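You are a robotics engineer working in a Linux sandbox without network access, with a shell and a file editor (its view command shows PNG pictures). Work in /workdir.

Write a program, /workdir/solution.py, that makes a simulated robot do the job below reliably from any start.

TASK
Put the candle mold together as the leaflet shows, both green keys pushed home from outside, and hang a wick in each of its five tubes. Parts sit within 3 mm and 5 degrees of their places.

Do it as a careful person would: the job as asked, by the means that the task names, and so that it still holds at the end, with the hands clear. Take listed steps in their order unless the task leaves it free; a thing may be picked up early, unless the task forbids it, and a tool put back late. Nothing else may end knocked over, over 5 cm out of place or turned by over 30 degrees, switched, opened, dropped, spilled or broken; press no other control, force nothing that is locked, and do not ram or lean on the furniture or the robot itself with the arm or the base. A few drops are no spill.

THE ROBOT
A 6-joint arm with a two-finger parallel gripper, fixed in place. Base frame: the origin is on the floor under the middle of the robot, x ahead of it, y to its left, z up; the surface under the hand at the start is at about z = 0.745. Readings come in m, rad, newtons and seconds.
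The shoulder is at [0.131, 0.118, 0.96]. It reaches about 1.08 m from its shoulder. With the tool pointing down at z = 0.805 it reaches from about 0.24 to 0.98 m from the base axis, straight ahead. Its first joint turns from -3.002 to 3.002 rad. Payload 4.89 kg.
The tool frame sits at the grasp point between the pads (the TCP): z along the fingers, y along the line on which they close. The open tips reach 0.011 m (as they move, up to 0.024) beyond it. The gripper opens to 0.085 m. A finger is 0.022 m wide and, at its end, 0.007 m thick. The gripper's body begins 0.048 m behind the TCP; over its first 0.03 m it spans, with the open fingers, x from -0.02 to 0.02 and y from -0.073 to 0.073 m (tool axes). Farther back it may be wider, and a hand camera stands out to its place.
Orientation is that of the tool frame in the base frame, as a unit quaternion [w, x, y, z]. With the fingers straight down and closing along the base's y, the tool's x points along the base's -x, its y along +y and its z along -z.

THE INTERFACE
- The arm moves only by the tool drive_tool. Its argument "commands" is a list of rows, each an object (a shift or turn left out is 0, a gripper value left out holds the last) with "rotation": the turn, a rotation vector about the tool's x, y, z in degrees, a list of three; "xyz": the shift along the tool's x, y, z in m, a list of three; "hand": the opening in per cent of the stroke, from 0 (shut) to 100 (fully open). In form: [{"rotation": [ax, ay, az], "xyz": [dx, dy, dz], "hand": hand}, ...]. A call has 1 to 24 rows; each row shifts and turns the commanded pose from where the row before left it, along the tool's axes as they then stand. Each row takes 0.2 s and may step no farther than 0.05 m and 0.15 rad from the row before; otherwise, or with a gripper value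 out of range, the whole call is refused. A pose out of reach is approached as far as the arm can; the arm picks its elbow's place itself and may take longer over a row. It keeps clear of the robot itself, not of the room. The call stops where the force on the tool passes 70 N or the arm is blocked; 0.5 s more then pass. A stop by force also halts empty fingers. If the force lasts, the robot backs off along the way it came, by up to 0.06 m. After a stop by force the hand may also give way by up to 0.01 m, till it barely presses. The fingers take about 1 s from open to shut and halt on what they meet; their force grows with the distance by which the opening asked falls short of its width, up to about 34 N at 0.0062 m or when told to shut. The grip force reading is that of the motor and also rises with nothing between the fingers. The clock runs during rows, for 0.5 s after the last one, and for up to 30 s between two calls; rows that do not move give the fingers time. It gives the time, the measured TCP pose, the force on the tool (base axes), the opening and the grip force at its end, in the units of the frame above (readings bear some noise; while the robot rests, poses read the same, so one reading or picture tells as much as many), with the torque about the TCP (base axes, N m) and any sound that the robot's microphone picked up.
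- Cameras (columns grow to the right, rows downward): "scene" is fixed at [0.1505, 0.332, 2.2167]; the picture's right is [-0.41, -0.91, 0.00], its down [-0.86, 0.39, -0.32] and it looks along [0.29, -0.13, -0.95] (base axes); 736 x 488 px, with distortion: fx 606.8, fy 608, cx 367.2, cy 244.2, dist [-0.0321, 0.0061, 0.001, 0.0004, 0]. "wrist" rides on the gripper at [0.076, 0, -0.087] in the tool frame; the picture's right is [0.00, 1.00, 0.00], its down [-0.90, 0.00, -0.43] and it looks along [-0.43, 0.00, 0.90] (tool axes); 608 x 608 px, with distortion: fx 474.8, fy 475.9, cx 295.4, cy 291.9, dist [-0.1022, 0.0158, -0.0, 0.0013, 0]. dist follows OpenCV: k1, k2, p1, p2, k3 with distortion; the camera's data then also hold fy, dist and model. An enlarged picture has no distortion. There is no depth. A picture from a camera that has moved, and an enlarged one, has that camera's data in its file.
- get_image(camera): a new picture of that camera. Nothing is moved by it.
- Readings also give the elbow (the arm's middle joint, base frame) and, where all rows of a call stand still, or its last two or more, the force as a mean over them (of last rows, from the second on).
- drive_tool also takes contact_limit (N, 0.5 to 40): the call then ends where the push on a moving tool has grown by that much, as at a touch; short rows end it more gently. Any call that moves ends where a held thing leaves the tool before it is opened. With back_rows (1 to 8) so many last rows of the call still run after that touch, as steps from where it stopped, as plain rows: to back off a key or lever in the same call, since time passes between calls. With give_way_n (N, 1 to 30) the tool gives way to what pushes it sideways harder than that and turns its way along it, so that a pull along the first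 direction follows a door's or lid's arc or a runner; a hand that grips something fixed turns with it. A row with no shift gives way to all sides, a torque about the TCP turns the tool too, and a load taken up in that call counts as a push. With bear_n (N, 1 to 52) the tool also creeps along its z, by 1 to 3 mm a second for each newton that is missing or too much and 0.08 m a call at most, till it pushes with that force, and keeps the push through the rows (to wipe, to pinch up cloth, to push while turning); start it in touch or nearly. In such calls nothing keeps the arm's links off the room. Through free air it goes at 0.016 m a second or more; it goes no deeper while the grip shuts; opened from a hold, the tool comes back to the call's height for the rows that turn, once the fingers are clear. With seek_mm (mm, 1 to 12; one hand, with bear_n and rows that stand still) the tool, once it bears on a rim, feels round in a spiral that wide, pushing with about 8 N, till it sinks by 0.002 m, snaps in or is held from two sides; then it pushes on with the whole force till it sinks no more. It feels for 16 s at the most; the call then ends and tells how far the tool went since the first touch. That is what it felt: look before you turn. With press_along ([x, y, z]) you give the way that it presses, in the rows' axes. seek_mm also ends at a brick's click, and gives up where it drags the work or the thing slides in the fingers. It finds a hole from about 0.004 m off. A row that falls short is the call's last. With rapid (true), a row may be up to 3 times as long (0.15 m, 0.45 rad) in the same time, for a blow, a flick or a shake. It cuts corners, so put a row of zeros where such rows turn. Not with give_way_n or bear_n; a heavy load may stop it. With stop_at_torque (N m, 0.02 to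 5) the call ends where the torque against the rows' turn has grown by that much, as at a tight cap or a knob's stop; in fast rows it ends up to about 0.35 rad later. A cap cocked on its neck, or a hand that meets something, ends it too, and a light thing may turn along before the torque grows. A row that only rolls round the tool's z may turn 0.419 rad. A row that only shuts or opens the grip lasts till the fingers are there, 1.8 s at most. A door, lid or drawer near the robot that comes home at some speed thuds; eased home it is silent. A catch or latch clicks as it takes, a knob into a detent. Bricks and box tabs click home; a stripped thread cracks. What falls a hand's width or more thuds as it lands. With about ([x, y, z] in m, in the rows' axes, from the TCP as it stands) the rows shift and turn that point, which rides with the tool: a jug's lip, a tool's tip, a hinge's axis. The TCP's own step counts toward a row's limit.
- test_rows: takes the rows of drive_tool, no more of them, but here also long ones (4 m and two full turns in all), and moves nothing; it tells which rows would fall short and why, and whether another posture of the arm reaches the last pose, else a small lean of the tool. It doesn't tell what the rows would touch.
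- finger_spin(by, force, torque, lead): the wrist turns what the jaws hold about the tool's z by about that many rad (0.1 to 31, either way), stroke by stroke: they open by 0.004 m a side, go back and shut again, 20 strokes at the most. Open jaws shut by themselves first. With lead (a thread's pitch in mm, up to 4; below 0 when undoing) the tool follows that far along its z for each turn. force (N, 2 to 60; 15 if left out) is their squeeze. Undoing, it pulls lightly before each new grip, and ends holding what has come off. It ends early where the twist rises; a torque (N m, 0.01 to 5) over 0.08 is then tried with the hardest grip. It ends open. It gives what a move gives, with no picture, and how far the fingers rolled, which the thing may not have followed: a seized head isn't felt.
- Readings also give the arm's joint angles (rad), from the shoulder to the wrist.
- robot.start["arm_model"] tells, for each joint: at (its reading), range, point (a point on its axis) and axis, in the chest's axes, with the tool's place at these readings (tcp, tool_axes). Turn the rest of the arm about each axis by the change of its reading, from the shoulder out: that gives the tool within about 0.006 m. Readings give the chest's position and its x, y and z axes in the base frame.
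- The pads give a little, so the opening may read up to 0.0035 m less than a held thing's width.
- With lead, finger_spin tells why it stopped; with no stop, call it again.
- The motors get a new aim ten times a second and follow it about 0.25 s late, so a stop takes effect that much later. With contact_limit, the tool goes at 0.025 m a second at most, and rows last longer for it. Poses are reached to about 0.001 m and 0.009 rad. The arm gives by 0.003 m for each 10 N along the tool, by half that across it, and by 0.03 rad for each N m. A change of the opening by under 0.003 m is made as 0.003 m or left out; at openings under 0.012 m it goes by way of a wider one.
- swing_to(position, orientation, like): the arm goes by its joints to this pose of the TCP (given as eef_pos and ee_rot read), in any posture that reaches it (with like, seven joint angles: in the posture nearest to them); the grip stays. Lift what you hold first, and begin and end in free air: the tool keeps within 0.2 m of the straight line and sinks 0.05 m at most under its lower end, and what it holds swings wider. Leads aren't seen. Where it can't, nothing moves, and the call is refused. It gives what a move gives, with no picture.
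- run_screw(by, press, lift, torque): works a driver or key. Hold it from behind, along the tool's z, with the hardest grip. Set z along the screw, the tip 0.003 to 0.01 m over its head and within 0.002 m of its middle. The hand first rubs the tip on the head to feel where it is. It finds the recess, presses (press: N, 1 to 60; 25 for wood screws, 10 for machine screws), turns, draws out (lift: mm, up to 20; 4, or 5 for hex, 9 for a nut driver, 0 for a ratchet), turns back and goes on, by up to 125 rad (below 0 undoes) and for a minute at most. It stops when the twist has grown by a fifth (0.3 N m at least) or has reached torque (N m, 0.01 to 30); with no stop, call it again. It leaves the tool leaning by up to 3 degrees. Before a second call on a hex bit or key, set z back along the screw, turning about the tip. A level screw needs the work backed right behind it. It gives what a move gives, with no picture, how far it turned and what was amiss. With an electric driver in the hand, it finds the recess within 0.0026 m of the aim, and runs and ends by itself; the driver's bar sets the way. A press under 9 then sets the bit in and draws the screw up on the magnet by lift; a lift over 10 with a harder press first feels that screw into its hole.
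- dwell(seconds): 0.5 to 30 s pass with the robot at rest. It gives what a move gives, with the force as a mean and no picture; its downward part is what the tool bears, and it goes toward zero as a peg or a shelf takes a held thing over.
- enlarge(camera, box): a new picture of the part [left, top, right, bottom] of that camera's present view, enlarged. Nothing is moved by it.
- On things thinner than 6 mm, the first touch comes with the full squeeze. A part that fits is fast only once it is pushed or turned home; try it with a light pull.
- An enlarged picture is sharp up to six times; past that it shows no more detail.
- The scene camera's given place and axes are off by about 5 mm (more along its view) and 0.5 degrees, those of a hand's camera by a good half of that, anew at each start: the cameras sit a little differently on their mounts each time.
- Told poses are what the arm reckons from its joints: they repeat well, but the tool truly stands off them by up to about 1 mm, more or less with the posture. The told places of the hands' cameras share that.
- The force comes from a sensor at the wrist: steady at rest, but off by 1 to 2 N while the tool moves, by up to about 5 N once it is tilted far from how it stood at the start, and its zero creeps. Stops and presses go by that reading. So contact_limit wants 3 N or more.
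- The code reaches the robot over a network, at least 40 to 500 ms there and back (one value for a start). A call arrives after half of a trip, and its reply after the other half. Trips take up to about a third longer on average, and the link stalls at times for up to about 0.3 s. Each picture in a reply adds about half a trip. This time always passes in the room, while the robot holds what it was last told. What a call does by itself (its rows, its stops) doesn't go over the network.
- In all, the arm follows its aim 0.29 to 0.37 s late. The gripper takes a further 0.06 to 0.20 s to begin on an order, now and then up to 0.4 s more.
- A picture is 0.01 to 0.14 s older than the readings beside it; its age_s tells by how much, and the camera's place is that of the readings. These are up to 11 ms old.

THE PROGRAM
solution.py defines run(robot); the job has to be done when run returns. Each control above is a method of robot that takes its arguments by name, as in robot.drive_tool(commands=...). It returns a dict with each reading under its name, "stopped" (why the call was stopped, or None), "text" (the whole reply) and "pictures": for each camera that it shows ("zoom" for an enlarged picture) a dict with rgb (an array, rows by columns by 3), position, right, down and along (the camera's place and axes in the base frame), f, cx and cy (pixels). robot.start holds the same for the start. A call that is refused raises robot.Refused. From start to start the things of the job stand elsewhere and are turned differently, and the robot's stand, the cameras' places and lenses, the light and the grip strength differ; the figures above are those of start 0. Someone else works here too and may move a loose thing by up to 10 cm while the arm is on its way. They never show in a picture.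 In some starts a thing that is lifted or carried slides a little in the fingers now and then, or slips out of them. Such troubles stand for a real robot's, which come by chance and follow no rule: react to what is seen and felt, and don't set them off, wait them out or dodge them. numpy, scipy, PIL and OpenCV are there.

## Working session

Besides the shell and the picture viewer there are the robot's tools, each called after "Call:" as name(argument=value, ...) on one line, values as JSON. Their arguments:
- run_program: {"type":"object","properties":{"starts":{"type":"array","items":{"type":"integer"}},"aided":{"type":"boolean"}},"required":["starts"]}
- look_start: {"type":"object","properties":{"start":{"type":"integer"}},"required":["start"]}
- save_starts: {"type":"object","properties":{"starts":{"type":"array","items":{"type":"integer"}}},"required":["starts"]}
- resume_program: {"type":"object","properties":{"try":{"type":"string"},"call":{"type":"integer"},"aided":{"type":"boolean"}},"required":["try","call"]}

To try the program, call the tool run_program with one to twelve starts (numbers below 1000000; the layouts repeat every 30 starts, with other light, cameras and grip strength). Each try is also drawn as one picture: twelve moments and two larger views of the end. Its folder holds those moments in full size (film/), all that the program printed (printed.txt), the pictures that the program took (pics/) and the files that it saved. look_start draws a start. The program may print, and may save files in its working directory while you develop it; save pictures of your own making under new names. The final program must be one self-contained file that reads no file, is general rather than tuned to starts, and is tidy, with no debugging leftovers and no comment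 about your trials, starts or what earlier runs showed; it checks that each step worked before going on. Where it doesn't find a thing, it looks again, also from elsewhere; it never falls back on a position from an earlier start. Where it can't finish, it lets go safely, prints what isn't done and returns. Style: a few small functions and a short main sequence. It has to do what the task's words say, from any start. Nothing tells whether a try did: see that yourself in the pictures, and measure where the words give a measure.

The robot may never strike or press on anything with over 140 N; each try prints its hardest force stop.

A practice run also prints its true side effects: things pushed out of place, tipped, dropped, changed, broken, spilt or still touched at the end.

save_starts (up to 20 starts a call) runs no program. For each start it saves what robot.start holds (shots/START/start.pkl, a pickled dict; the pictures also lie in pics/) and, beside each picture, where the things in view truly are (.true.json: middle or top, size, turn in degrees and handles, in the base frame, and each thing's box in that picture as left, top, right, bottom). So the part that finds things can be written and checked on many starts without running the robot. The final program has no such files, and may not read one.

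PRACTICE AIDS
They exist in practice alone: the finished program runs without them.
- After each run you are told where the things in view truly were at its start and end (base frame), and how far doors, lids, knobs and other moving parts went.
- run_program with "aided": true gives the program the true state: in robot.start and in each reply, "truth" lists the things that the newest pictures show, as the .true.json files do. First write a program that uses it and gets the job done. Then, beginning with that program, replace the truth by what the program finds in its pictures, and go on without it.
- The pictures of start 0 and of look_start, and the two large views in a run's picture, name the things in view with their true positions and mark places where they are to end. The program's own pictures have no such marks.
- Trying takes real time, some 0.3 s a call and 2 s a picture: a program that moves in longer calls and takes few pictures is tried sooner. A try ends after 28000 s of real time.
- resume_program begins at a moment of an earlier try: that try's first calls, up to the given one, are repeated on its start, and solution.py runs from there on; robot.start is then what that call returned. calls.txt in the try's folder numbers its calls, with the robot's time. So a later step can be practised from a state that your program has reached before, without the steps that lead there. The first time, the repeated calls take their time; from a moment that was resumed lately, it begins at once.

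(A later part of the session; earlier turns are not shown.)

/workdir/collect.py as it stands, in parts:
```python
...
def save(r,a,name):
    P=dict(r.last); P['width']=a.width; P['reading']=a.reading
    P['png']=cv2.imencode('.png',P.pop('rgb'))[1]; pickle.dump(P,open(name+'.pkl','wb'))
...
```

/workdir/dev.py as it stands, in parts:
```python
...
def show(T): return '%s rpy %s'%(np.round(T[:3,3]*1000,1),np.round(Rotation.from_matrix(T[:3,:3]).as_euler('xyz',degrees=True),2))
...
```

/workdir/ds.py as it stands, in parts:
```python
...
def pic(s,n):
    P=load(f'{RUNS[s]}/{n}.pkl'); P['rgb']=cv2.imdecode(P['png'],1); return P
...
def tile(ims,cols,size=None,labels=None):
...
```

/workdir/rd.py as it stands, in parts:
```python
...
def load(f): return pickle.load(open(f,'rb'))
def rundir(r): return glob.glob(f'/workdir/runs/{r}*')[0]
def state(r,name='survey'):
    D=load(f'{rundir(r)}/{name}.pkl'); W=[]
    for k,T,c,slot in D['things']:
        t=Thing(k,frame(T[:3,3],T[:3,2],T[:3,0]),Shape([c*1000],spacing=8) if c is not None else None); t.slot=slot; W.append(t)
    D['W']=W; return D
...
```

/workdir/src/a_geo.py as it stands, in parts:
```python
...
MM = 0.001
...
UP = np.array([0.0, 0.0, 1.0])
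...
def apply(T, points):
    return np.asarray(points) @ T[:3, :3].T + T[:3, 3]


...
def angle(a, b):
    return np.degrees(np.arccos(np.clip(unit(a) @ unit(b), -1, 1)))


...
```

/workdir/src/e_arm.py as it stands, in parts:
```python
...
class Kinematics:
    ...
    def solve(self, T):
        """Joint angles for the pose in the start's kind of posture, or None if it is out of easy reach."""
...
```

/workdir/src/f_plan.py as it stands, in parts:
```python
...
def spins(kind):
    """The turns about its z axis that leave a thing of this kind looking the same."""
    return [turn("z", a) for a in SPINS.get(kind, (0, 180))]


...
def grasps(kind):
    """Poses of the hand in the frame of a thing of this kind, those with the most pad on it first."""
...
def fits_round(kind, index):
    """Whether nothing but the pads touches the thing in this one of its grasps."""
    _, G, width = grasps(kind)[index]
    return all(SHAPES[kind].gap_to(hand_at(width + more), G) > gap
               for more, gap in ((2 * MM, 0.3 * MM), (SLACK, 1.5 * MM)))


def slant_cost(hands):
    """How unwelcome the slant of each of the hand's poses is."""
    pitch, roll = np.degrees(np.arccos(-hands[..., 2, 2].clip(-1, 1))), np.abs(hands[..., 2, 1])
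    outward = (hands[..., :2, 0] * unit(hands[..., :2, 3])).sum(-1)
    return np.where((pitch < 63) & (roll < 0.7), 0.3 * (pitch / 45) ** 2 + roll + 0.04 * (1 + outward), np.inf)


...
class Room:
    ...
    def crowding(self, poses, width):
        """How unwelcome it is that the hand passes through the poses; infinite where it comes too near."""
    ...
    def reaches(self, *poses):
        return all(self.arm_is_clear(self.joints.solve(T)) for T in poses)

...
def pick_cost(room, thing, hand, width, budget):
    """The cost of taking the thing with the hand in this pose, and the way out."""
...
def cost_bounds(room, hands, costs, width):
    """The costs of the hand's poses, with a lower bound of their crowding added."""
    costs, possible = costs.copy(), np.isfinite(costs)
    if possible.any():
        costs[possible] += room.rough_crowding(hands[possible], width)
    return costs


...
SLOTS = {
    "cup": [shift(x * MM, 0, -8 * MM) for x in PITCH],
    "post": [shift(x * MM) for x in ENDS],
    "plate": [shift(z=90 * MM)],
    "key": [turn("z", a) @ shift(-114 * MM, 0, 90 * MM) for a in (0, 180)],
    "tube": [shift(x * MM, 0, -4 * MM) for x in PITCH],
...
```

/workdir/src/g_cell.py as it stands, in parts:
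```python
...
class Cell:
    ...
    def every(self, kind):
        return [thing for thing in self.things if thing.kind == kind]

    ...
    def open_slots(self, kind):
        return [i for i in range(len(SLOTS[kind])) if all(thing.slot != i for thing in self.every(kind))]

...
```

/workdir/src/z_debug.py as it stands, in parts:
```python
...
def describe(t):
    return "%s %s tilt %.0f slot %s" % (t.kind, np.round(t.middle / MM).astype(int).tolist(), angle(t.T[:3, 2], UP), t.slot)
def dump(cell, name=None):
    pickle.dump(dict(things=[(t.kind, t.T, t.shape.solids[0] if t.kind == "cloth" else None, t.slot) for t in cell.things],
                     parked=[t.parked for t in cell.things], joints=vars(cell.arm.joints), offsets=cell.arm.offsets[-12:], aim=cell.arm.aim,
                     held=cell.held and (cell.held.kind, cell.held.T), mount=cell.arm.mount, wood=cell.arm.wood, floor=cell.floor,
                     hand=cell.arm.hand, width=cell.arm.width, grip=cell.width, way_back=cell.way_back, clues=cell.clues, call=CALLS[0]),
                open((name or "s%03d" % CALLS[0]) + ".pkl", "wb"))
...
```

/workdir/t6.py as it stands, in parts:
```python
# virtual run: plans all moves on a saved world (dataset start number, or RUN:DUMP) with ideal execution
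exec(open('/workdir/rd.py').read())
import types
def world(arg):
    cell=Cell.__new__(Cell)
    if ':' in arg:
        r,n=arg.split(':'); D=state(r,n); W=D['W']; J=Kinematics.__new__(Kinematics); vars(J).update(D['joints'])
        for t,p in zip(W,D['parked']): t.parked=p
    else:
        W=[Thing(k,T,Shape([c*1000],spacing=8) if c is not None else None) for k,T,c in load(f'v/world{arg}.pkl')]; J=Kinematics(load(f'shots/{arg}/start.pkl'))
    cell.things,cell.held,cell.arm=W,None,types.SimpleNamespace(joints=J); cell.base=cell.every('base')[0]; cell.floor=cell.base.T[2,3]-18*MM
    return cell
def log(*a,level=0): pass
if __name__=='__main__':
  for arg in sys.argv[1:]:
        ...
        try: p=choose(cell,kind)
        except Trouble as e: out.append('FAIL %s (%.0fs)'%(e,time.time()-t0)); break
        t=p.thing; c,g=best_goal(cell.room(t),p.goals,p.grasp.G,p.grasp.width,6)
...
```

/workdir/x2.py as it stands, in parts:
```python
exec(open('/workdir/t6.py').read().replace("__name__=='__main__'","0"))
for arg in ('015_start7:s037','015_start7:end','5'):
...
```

View /workdir/v/a.png

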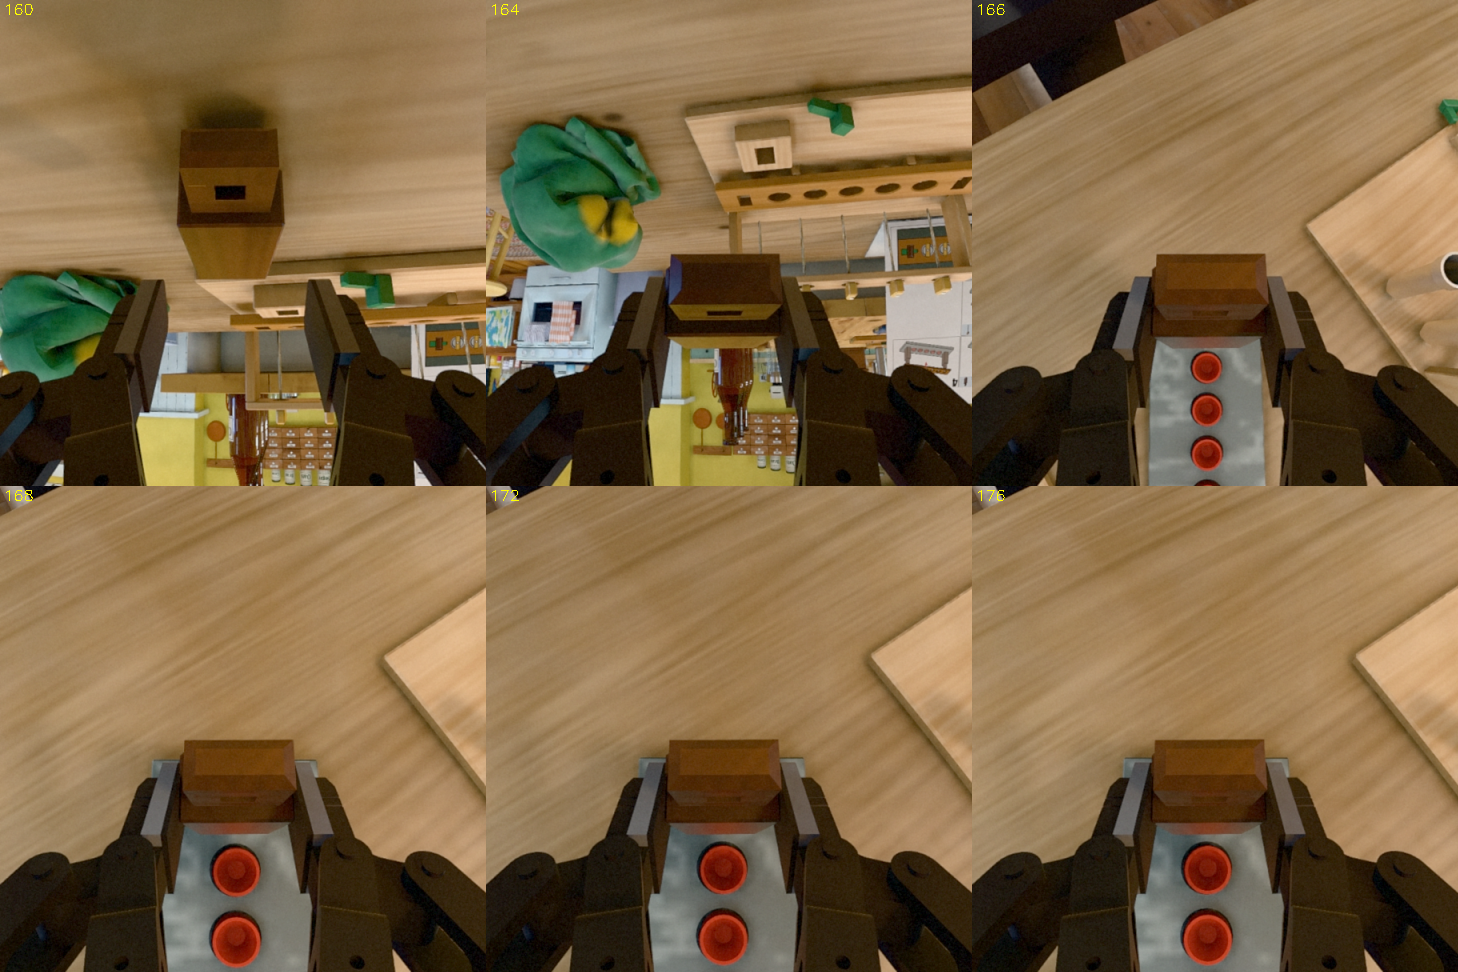

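```bash
cd /workdir && export OMP_NUM_THREADS=1 OPENBLAS_NUM_THREADS=1
python3 - <<'E'
s=open('/workdir/t6.py').read()
s=s.replace("out.append('FAIL %s (%.0fs)'%(e,time.time()-t0)); break","out.append('FAIL %s (%.0fs)'%(e,time.time()-t0)); save(cell,'v/fail_%s.pkl'%arg.replace(':','_')); break")
s=s.replace("def log(","""def save(cell,f):
    pickle.dump(dict(things=[(t.kind,t.T,t.shape.solids[0] if t.kind=='cloth' else None,t.slot) for t in cell.things],parked=[t.parked for t in cell.things],joints=vars(cell.arm.joints)),open(f,'wb'))
def log(""")
s=s.replace("    if ':' in arg:\n        r,n=arg.split(':'); D=state(r,n);","    if ':' in arg:\n        r,n=arg.split(':'); D=state(r,n);")
open('/workdir/t6.py','w').write(s)
s=open('/workdir/rd.py').read()
s=s.replace("def rundir(r): return glob.glob(f'/workdir/runs/{r}*')[0]","def rundir(r): return '/workdir/v' if r=='v' else (glob.glob(f'/workdir/runs/{r}') or glob.glob(f'/workdir/runs/{r}*'))[0]")
open('/workdir/rd.py','w').write(s)
E
(timeout 560 python3 t6.py 0 12 > v/o1.txt 2>&1 &) ; timeout 560 python3 t6.py 1 19 > v/o2.txt 2>&1; sleep 5; cat v/o1.txt v/o2.txt; ls v/fail*
```

```text
0 160s: cup 0.1, cup 0.1, cup 0.1, cup 0.2, cup 0.2, post 0.0, post~>lie 1.6 s30 w2 (30s), post~ 1.0 s45, plate 1.3 w2, key 0.4, key 0.3, tube 0.1, tube 0.1, tube 0.1, tube 0.3, FAIL no tube can be taken (103s)
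12 80s: cup 0.2, cup 0.1, cup 0.1, cup 0.2, cup~ 0.4 s31, post 0.0, post -0.0, plate 1.7 w2 (17s), key 0.3, FAIL no key can be taken (50s)
1 252s: cup 0.2, cup 0.4, cup 0.1, cup 0.1, cup 0.1, post -0.0, FAIL no post can be taken (242s)
19 291s: cup 0.1, cup 0.1, cup 0.4, cup 0.2, cup 0.3, post~ 0.9 s45, FAIL no post can be taken (278s)
v/fail_0.pkl
v/fail_1.pkl
v/fail_12.pkl
v/fail_19.pkl
```

```bash
cd /workdir && export OMP_NUM_THREADS=1 OPENBLAS_NUM_THREADS=1; cat > top.py <<'E'
# top.py RUN:DUMP ... -> v/a.png : plan view round the loose things of the next kind
exec(open('/workdir/t6.py').read().split("if __name__")[0])
COL={'cup':(0,0,255),'key':(0,160,0),'post':(20,60,110),'tube':(160,160,160),'wick':(0,220,220),'plate':(0,130,220),'cloth':(0,100,0),'leaflet':(255,200,200),'base':(120,90,90)}
def topview(cell,centre,extra=(),k=1400,n=480):
    im=np.full((n,n,3),255,np.uint8); polys=[]
    for shape,T,kind in [(t.shape,t.T,t.kind) for t in cell.things]+list(extra):
        for s in shape.solids:
            P=apply(T,s); uv=np.c_[n/2-(P[:,1]-centre[1])*k,n/2-(P[:,0]-centre[0])*k]
            polys.append((P[:,2].max(),cv2.convexHull(uv.round().astype(np.int32)),kind))
    for z,h,kind in sorted(polys,key=lambda p:p[0]):
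        o=im.copy(); cv2.fillConvexPoly(o,h,COL.get(kind,(170,200,230) if kind!='hand' else (60,60,60))); im=cv2.addWeighted(im,0.5 if kind!='hand' else 0.85,o,0.5 if kind!='hand' else 0.15,0); cv2.polylines(im,[h],True,(0,0,0),1)
    return im
if __name__=='__main__':
    ims=[]
    for arg in sys.argv[1:]:
        cell=world(arg); kind=next(k for k in SLOTS if cell.open_slots(k))
        for t in cell.every(kind):
            if t.loose:
                print(arg,describe(t),show(t.T),'zmin %.1f'%((apply(t.T,t.shape.corners)[:,2].min()-cell.floor)/MM))
                im=topview(cell,t.middle); cv2.putText(im,arg,(3,14),0,0.5,(0,0,0),1); ims.append(im)
    cv2.imwrite('/workdir/v/a.png',tile(ims,3))
E
python3 top.py v:fail_0 v:fail_1 v:fail_12 v:fail_19 016_start16:end 016_start26:end
```

```text
v:fail_0 tube [767, 535, 765] tilt 76 slot None [817.7 542.2 752. ] rpy [ 75.6  -8.5 -79.6] zmin 0.4
v:fail_1 post [678, -480, 767] tilt 90 slot None [ 679.3 -430.   766.7] rpy [91.5 90.   0. ] zmin 10.6
v:fail_12 key [511, -516, 751] tilt 90 slot None [ 499.6 -517.7  750.9] rpy [90.  -0.  70.8] zmin 0.6
v:fail_19 post [658, -486, 767] tilt 90 slot None [ 661.2 -435.9  767.4] rpy [93.9 90.   0. ] zmin 11.4
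016_start16:end key [563, -257, 767] tilt 0 slot None [ 560.7 -261.3  757.2] rpy [ 0.  -0.  62.4] zmin 11.8
016_start26:end key [814, -219, 752] tilt 84 slot None [ 802.6 -218.5  750.5] rpy [83.6 -0.4 60.9] zmin -1.3<sys>:0: UserWarning: Gimbal lock detected. Setting third angle to zero since it is not possible to uniquely determine all angles.
```

View /workdir/v/a.png

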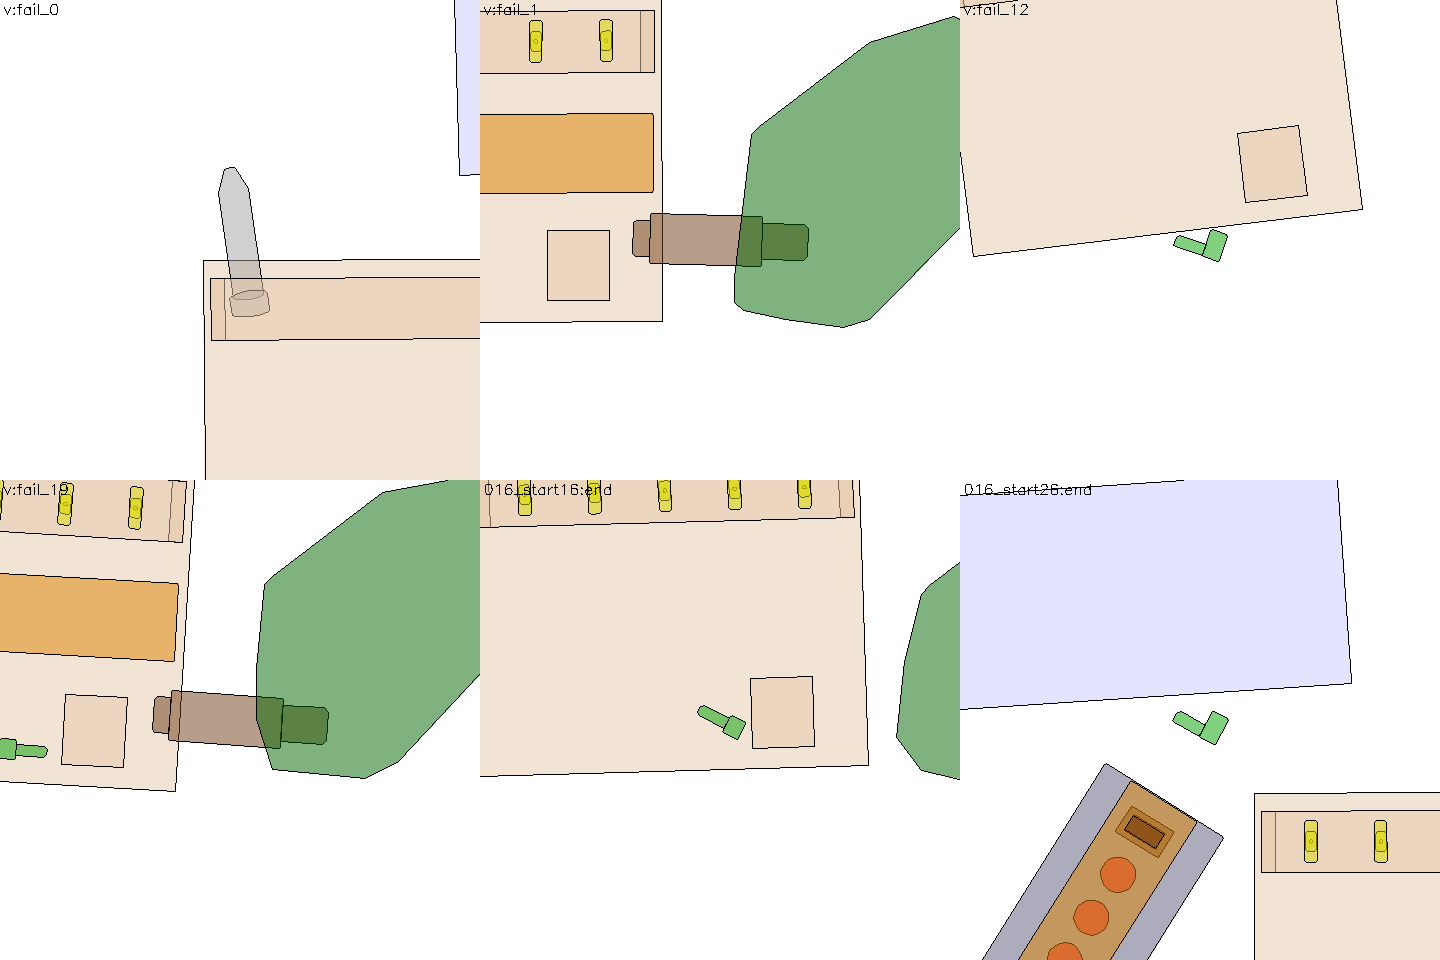

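```bash
cd /workdir && export OMP_NUM_THREADS=1 OPENBLAS_NUM_THREADS=1; cat ds.py | head -40; cat > t.py <<'E'
exec(open('/workdir/rd.py').read())
ims=[]
for s,names in ((1,('R0','R1','R2')),(19,('R0','R2')),(0,('L0',))):
    d=[x for x in glob.glob('runs/0*_start%d'%s) if os.path.exists(x+'/R0.pkl')][-1]
    for n in names:
        P=load(f'{d}/{n}.pkl'); im=cv2.imdecode(np.frombuffer(P['png'],np.uint8),1)[:,:,::-1]
        ims.append(cv2.resize((255*(im/255.)**0.7).astype(np.uint8),None,fx=0.8,fy=0.8,interpolation=cv2.INTER_AREA))
cv2.imwrite('v/a.png',tile(ims,3))
E
python3 t.py
```

```text
exec(open('/workdir/dev.py').read())
RUNS={int(d.split('start')[1]):d for d in sorted(glob.glob('/workdir/runs/00[789]_*')+glob.glob('/workdir/runs/010_*')) if os.path.exists(d+'/O0.pkl')}
WOOD={}
def pic(s,n):
    P=load(f'{RUNS[s]}/{n}.pkl'); P['rgb']=cv2.imdecode(P['png'],1); return P
def dsview(s,n,mount=np.eye(4)):
    P=pic(s,n); v=View(P,mount,None if n=='O1' else WOOD.setdefault(s,None) if s in WOOD else WOOD.setdefault(s,dsview(s,'O1').wood)); v.blinds=[(hand_at(P['width'],True).grown(1.5*MM),v.told@inv(LENS))]; return v
def has(s,n): return os.path.exists(f'{RUNS[s]}/{n}.pkl')
def tile(ims,cols,size=None,labels=None):
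    out=[]
    for i,im in enumerate(ims):
        if size: k=size/max(im.shape[:2]); im=cv2.resize(im,None,fx=k,fy=k,interpolation=cv2.INTER_AREA)
        im=im.copy()
        if labels: cv2.putText(im,str(labels[i]),(3,14),0,0.5,(0,255,255),1)
        out.append(im)
    H=max(i.shape[0] for i in out);W=max(i.shape[1] for i in out)
    out=[cv2.copyMakeBorder(i,0,H-i.shape[0],0,W-i.shape[1],0) for i in out]
    while len(out)%cols: out.append(out[0]*0)
    return np.vstack([np.hstack(out[i:i+cols]) for i in range(0,len(out),cols)])Traceback (most recent call last):
  File "/workdir/t.py", line 6, in <module>
    P=load(f'{d}/{n}.pkl'); im=cv2.imdecode(np.frombuffer(P['png'],np.uint8),1)[:,:,::-1]
                                                          ~^^^^^^^
KeyError: 'png'
```

View /workdir/v/a.png

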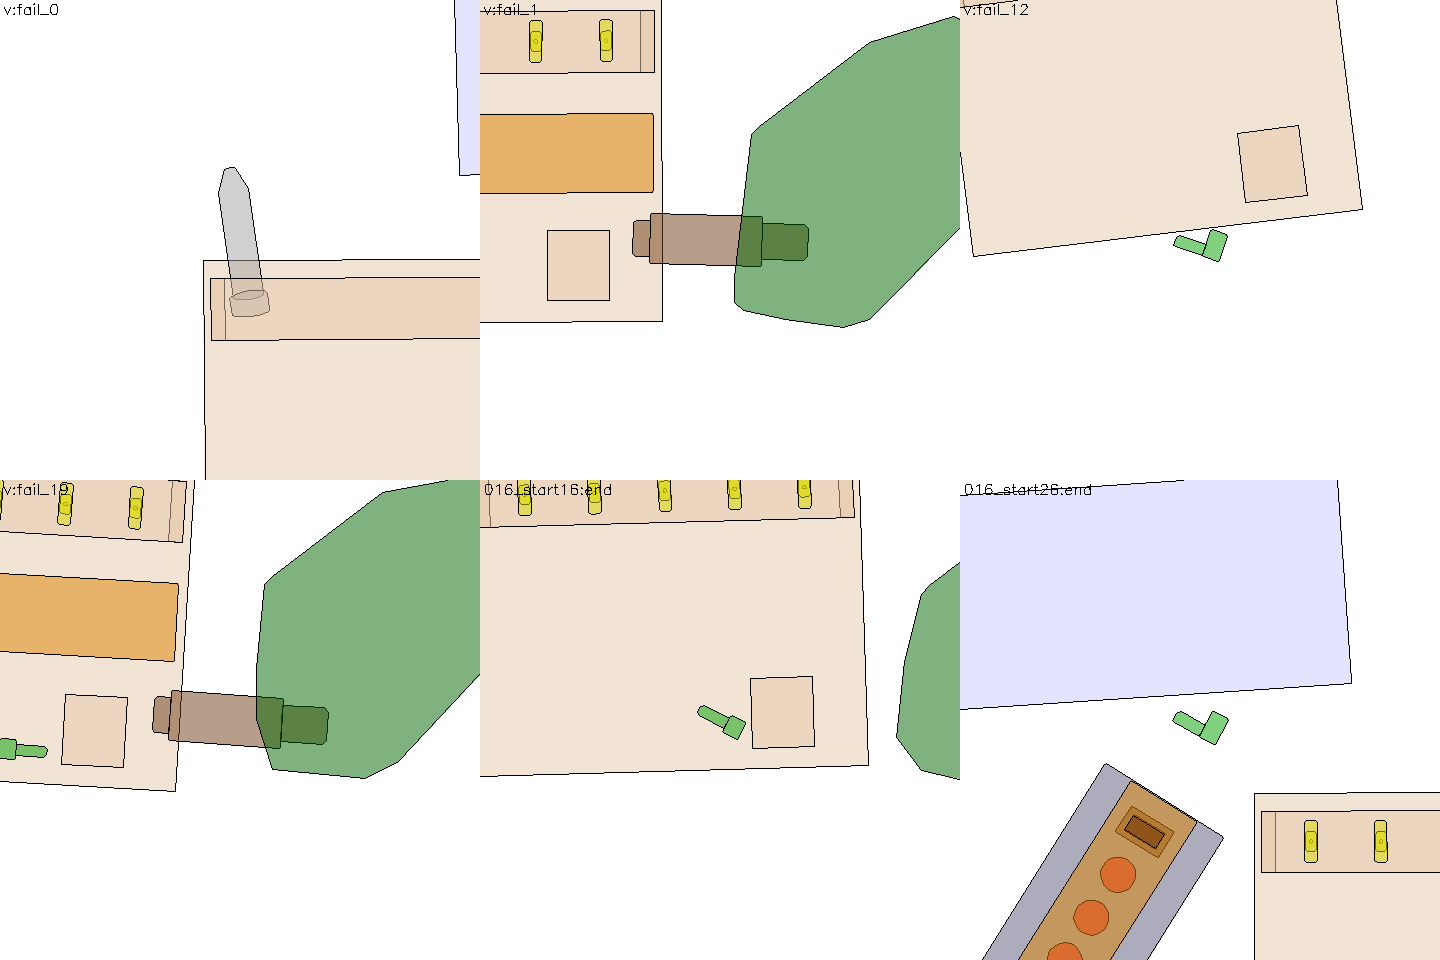

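```bash
cd /workdir && export OMP_NUM_THREADS=1 OPENBLAS_NUM_THREADS=1; cat > t.py <<'E'
exec(open('/workdir/ds.py').read())
ims=[]
for s,names in ((1,('R0','R1','R2')),(19,('R0','R2')),(0,('L0',))):
    for n in names:
        im=pic(s,n)['rgb'][:,:,::-1]
        ims.append(cv2.resize((255*(im/255.)**0.7).astype(np.uint8),None,fx=0.8,fy=0.8,interpolation=cv2.INTER_AREA))
cv2.imwrite('v/b.png',tile(ims,3))
E
python3 t.py && echo ok
```

```text
ok
```

View /workdir/v/b.png

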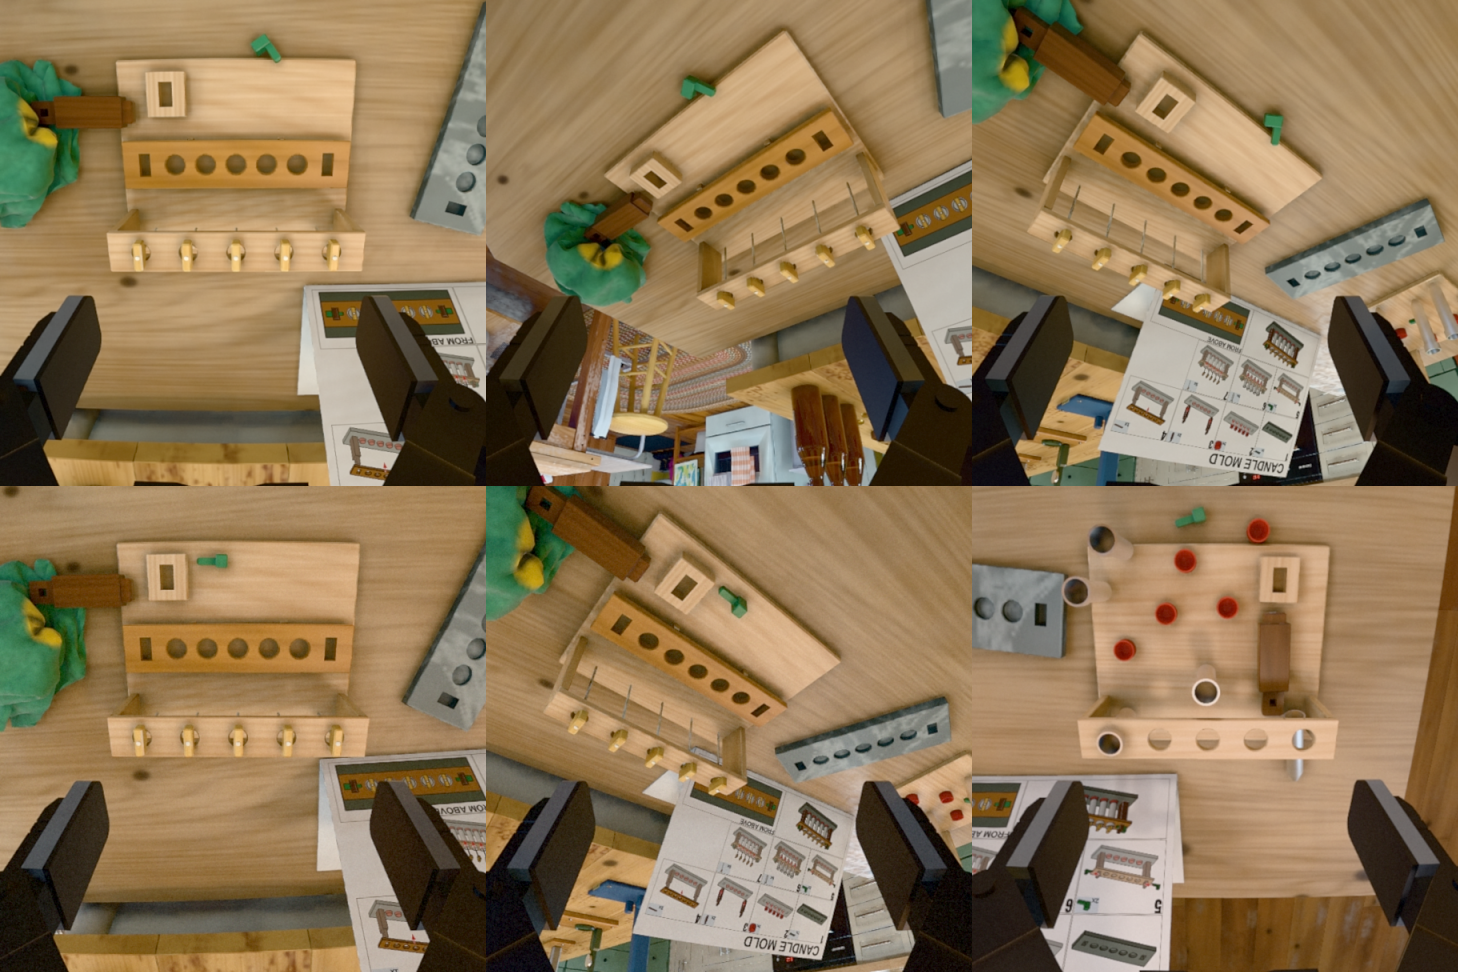

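```bash
cd /workdir && export OMP_NUM_THREADS=1 OPENBLAS_NUM_THREADS=1; cat > t8.py <<'E'
# why can a thing not be picked?
exec(open('/workdir/t6.py').read().split("if __name__")[0])
for arg in sys.argv[1:]:
    cell=world(arg); kind=next(k for k in SLOTS if cell.open_slots(k))
    for thing in cell.every(kind):
        if not thing.loose: continue
        room=cell.room(thing)
        for slack in (12,6):
            SLACK=slack*MM; why=collections.Counter(); good=[]; t0=time.time()
            for i,g in enumerate(grasps(kind)):
                hands=thing.T@np.array(spins(kind))@g.G; sl=slant_cost(hands)
                b=cost_bounds(room,hands,sl,g.width+SLACK)
                why['slant']+=int(np.isinf(sl).sum()); why['rough']+=int((np.isinf(b)&np.isfinite(sl)).sum())
                for j in np.argsort(b)[:2]:
                    if not np.isfinite(b[j]) or len(good)>20 or time.time()-t0>40: continue
                    h=hands[j]
                    if np.isinf(max(room.crowding([h],g.width),room.crowding([h],g.width+SLACK))): why['crowd']+=1
                    elif not room.reaches(h): why['reach' if room.joints.solve(h) is None else 'arm']+=1
                    elif not fits_round(kind,i): why['fits']+=1
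                    else:
                        c,way=pick_cost(room,thing,h,g.width,9)
                        if way is None: why['way']+=1
                        else: good.append((round(c+sl[j]+g.cost,2),round(g.cost,2),round(angle(h[:3,2],-UP)),len(way)))
            print(arg,kind,slack,dict(why),sorted(good)[:4],'%.0fs'%(time.time()-t0),flush=True)
E
(python3 t8.py v:fail_0 v:fail_12 016_start16:end > v/o1.txt 2>&1 &); python3 t8.py v:fail_1 016_start26:end v:fail_19; sleep 20; cat v/o1.txt
```

```text
v:fail_1 post 12 {'slant': 29840, 'rough': 5496, 'way': 443, 'crowd': 194} [] 41s
v:fail_1 post 6 {'slant': 29840, 'rough': 5516, 'way': 452, 'crowd': 158} [] 41s
016_start26:end key 12 {'slant': 5996, 'rough': 1832, 'crowd': 27, 'reach': 1} [] 2s
016_start26:end key 6 {'slant': 5996, 'rough': 1817, 'crowd': 42, 'reach': 1} [] 1s
v:fail_19 post 12 {'slant': 29840, 'rough': 5562, 'way': 376, 'crowd': 96} [] 41s
v:fail_19 post 6 {'slant': 29840, 'rough': 5646, 'crowd': 50, 'way': 370} [] 42s
v:fail_0 tube 12 {'slant': 218928, 'rough': 39398, 'reach': 2816, 'crowd': 628, 'way': 222} [] 25s
v:fail_0 tube 6 {'slant': 218928, 'rough': 38824, 'reach': 2840, 'crowd': 674, 'way': 220} [] 26s
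v:fail_12 key 12 {'slant': 5888, 'rough': 1929, 'crowd': 39} [] 1s
v:fail_12 key 6 {'slant': 5888, 'rough': 1928, 'crowd': 39, 'fits': 1} [] 1s
016_start16:end key 12 {'slant': 5884, 'rough': 1868, 'crowd': 100, 'arm': 4} [] 1s
016_start16:end key 6 {'slant': 5884, 'rough': 1808, 'crowd': 148, 'arm': 6} [(np.float64(1.4), np.float64(0.82), 15, 1), (np.float64(1.41), np.float64(0.82), 15, 1), (np.float64(1.5), np.float64(0.82), 30, 1), (np.float64(1.51), np.float64(0.71), 45, 1)] 2s
```

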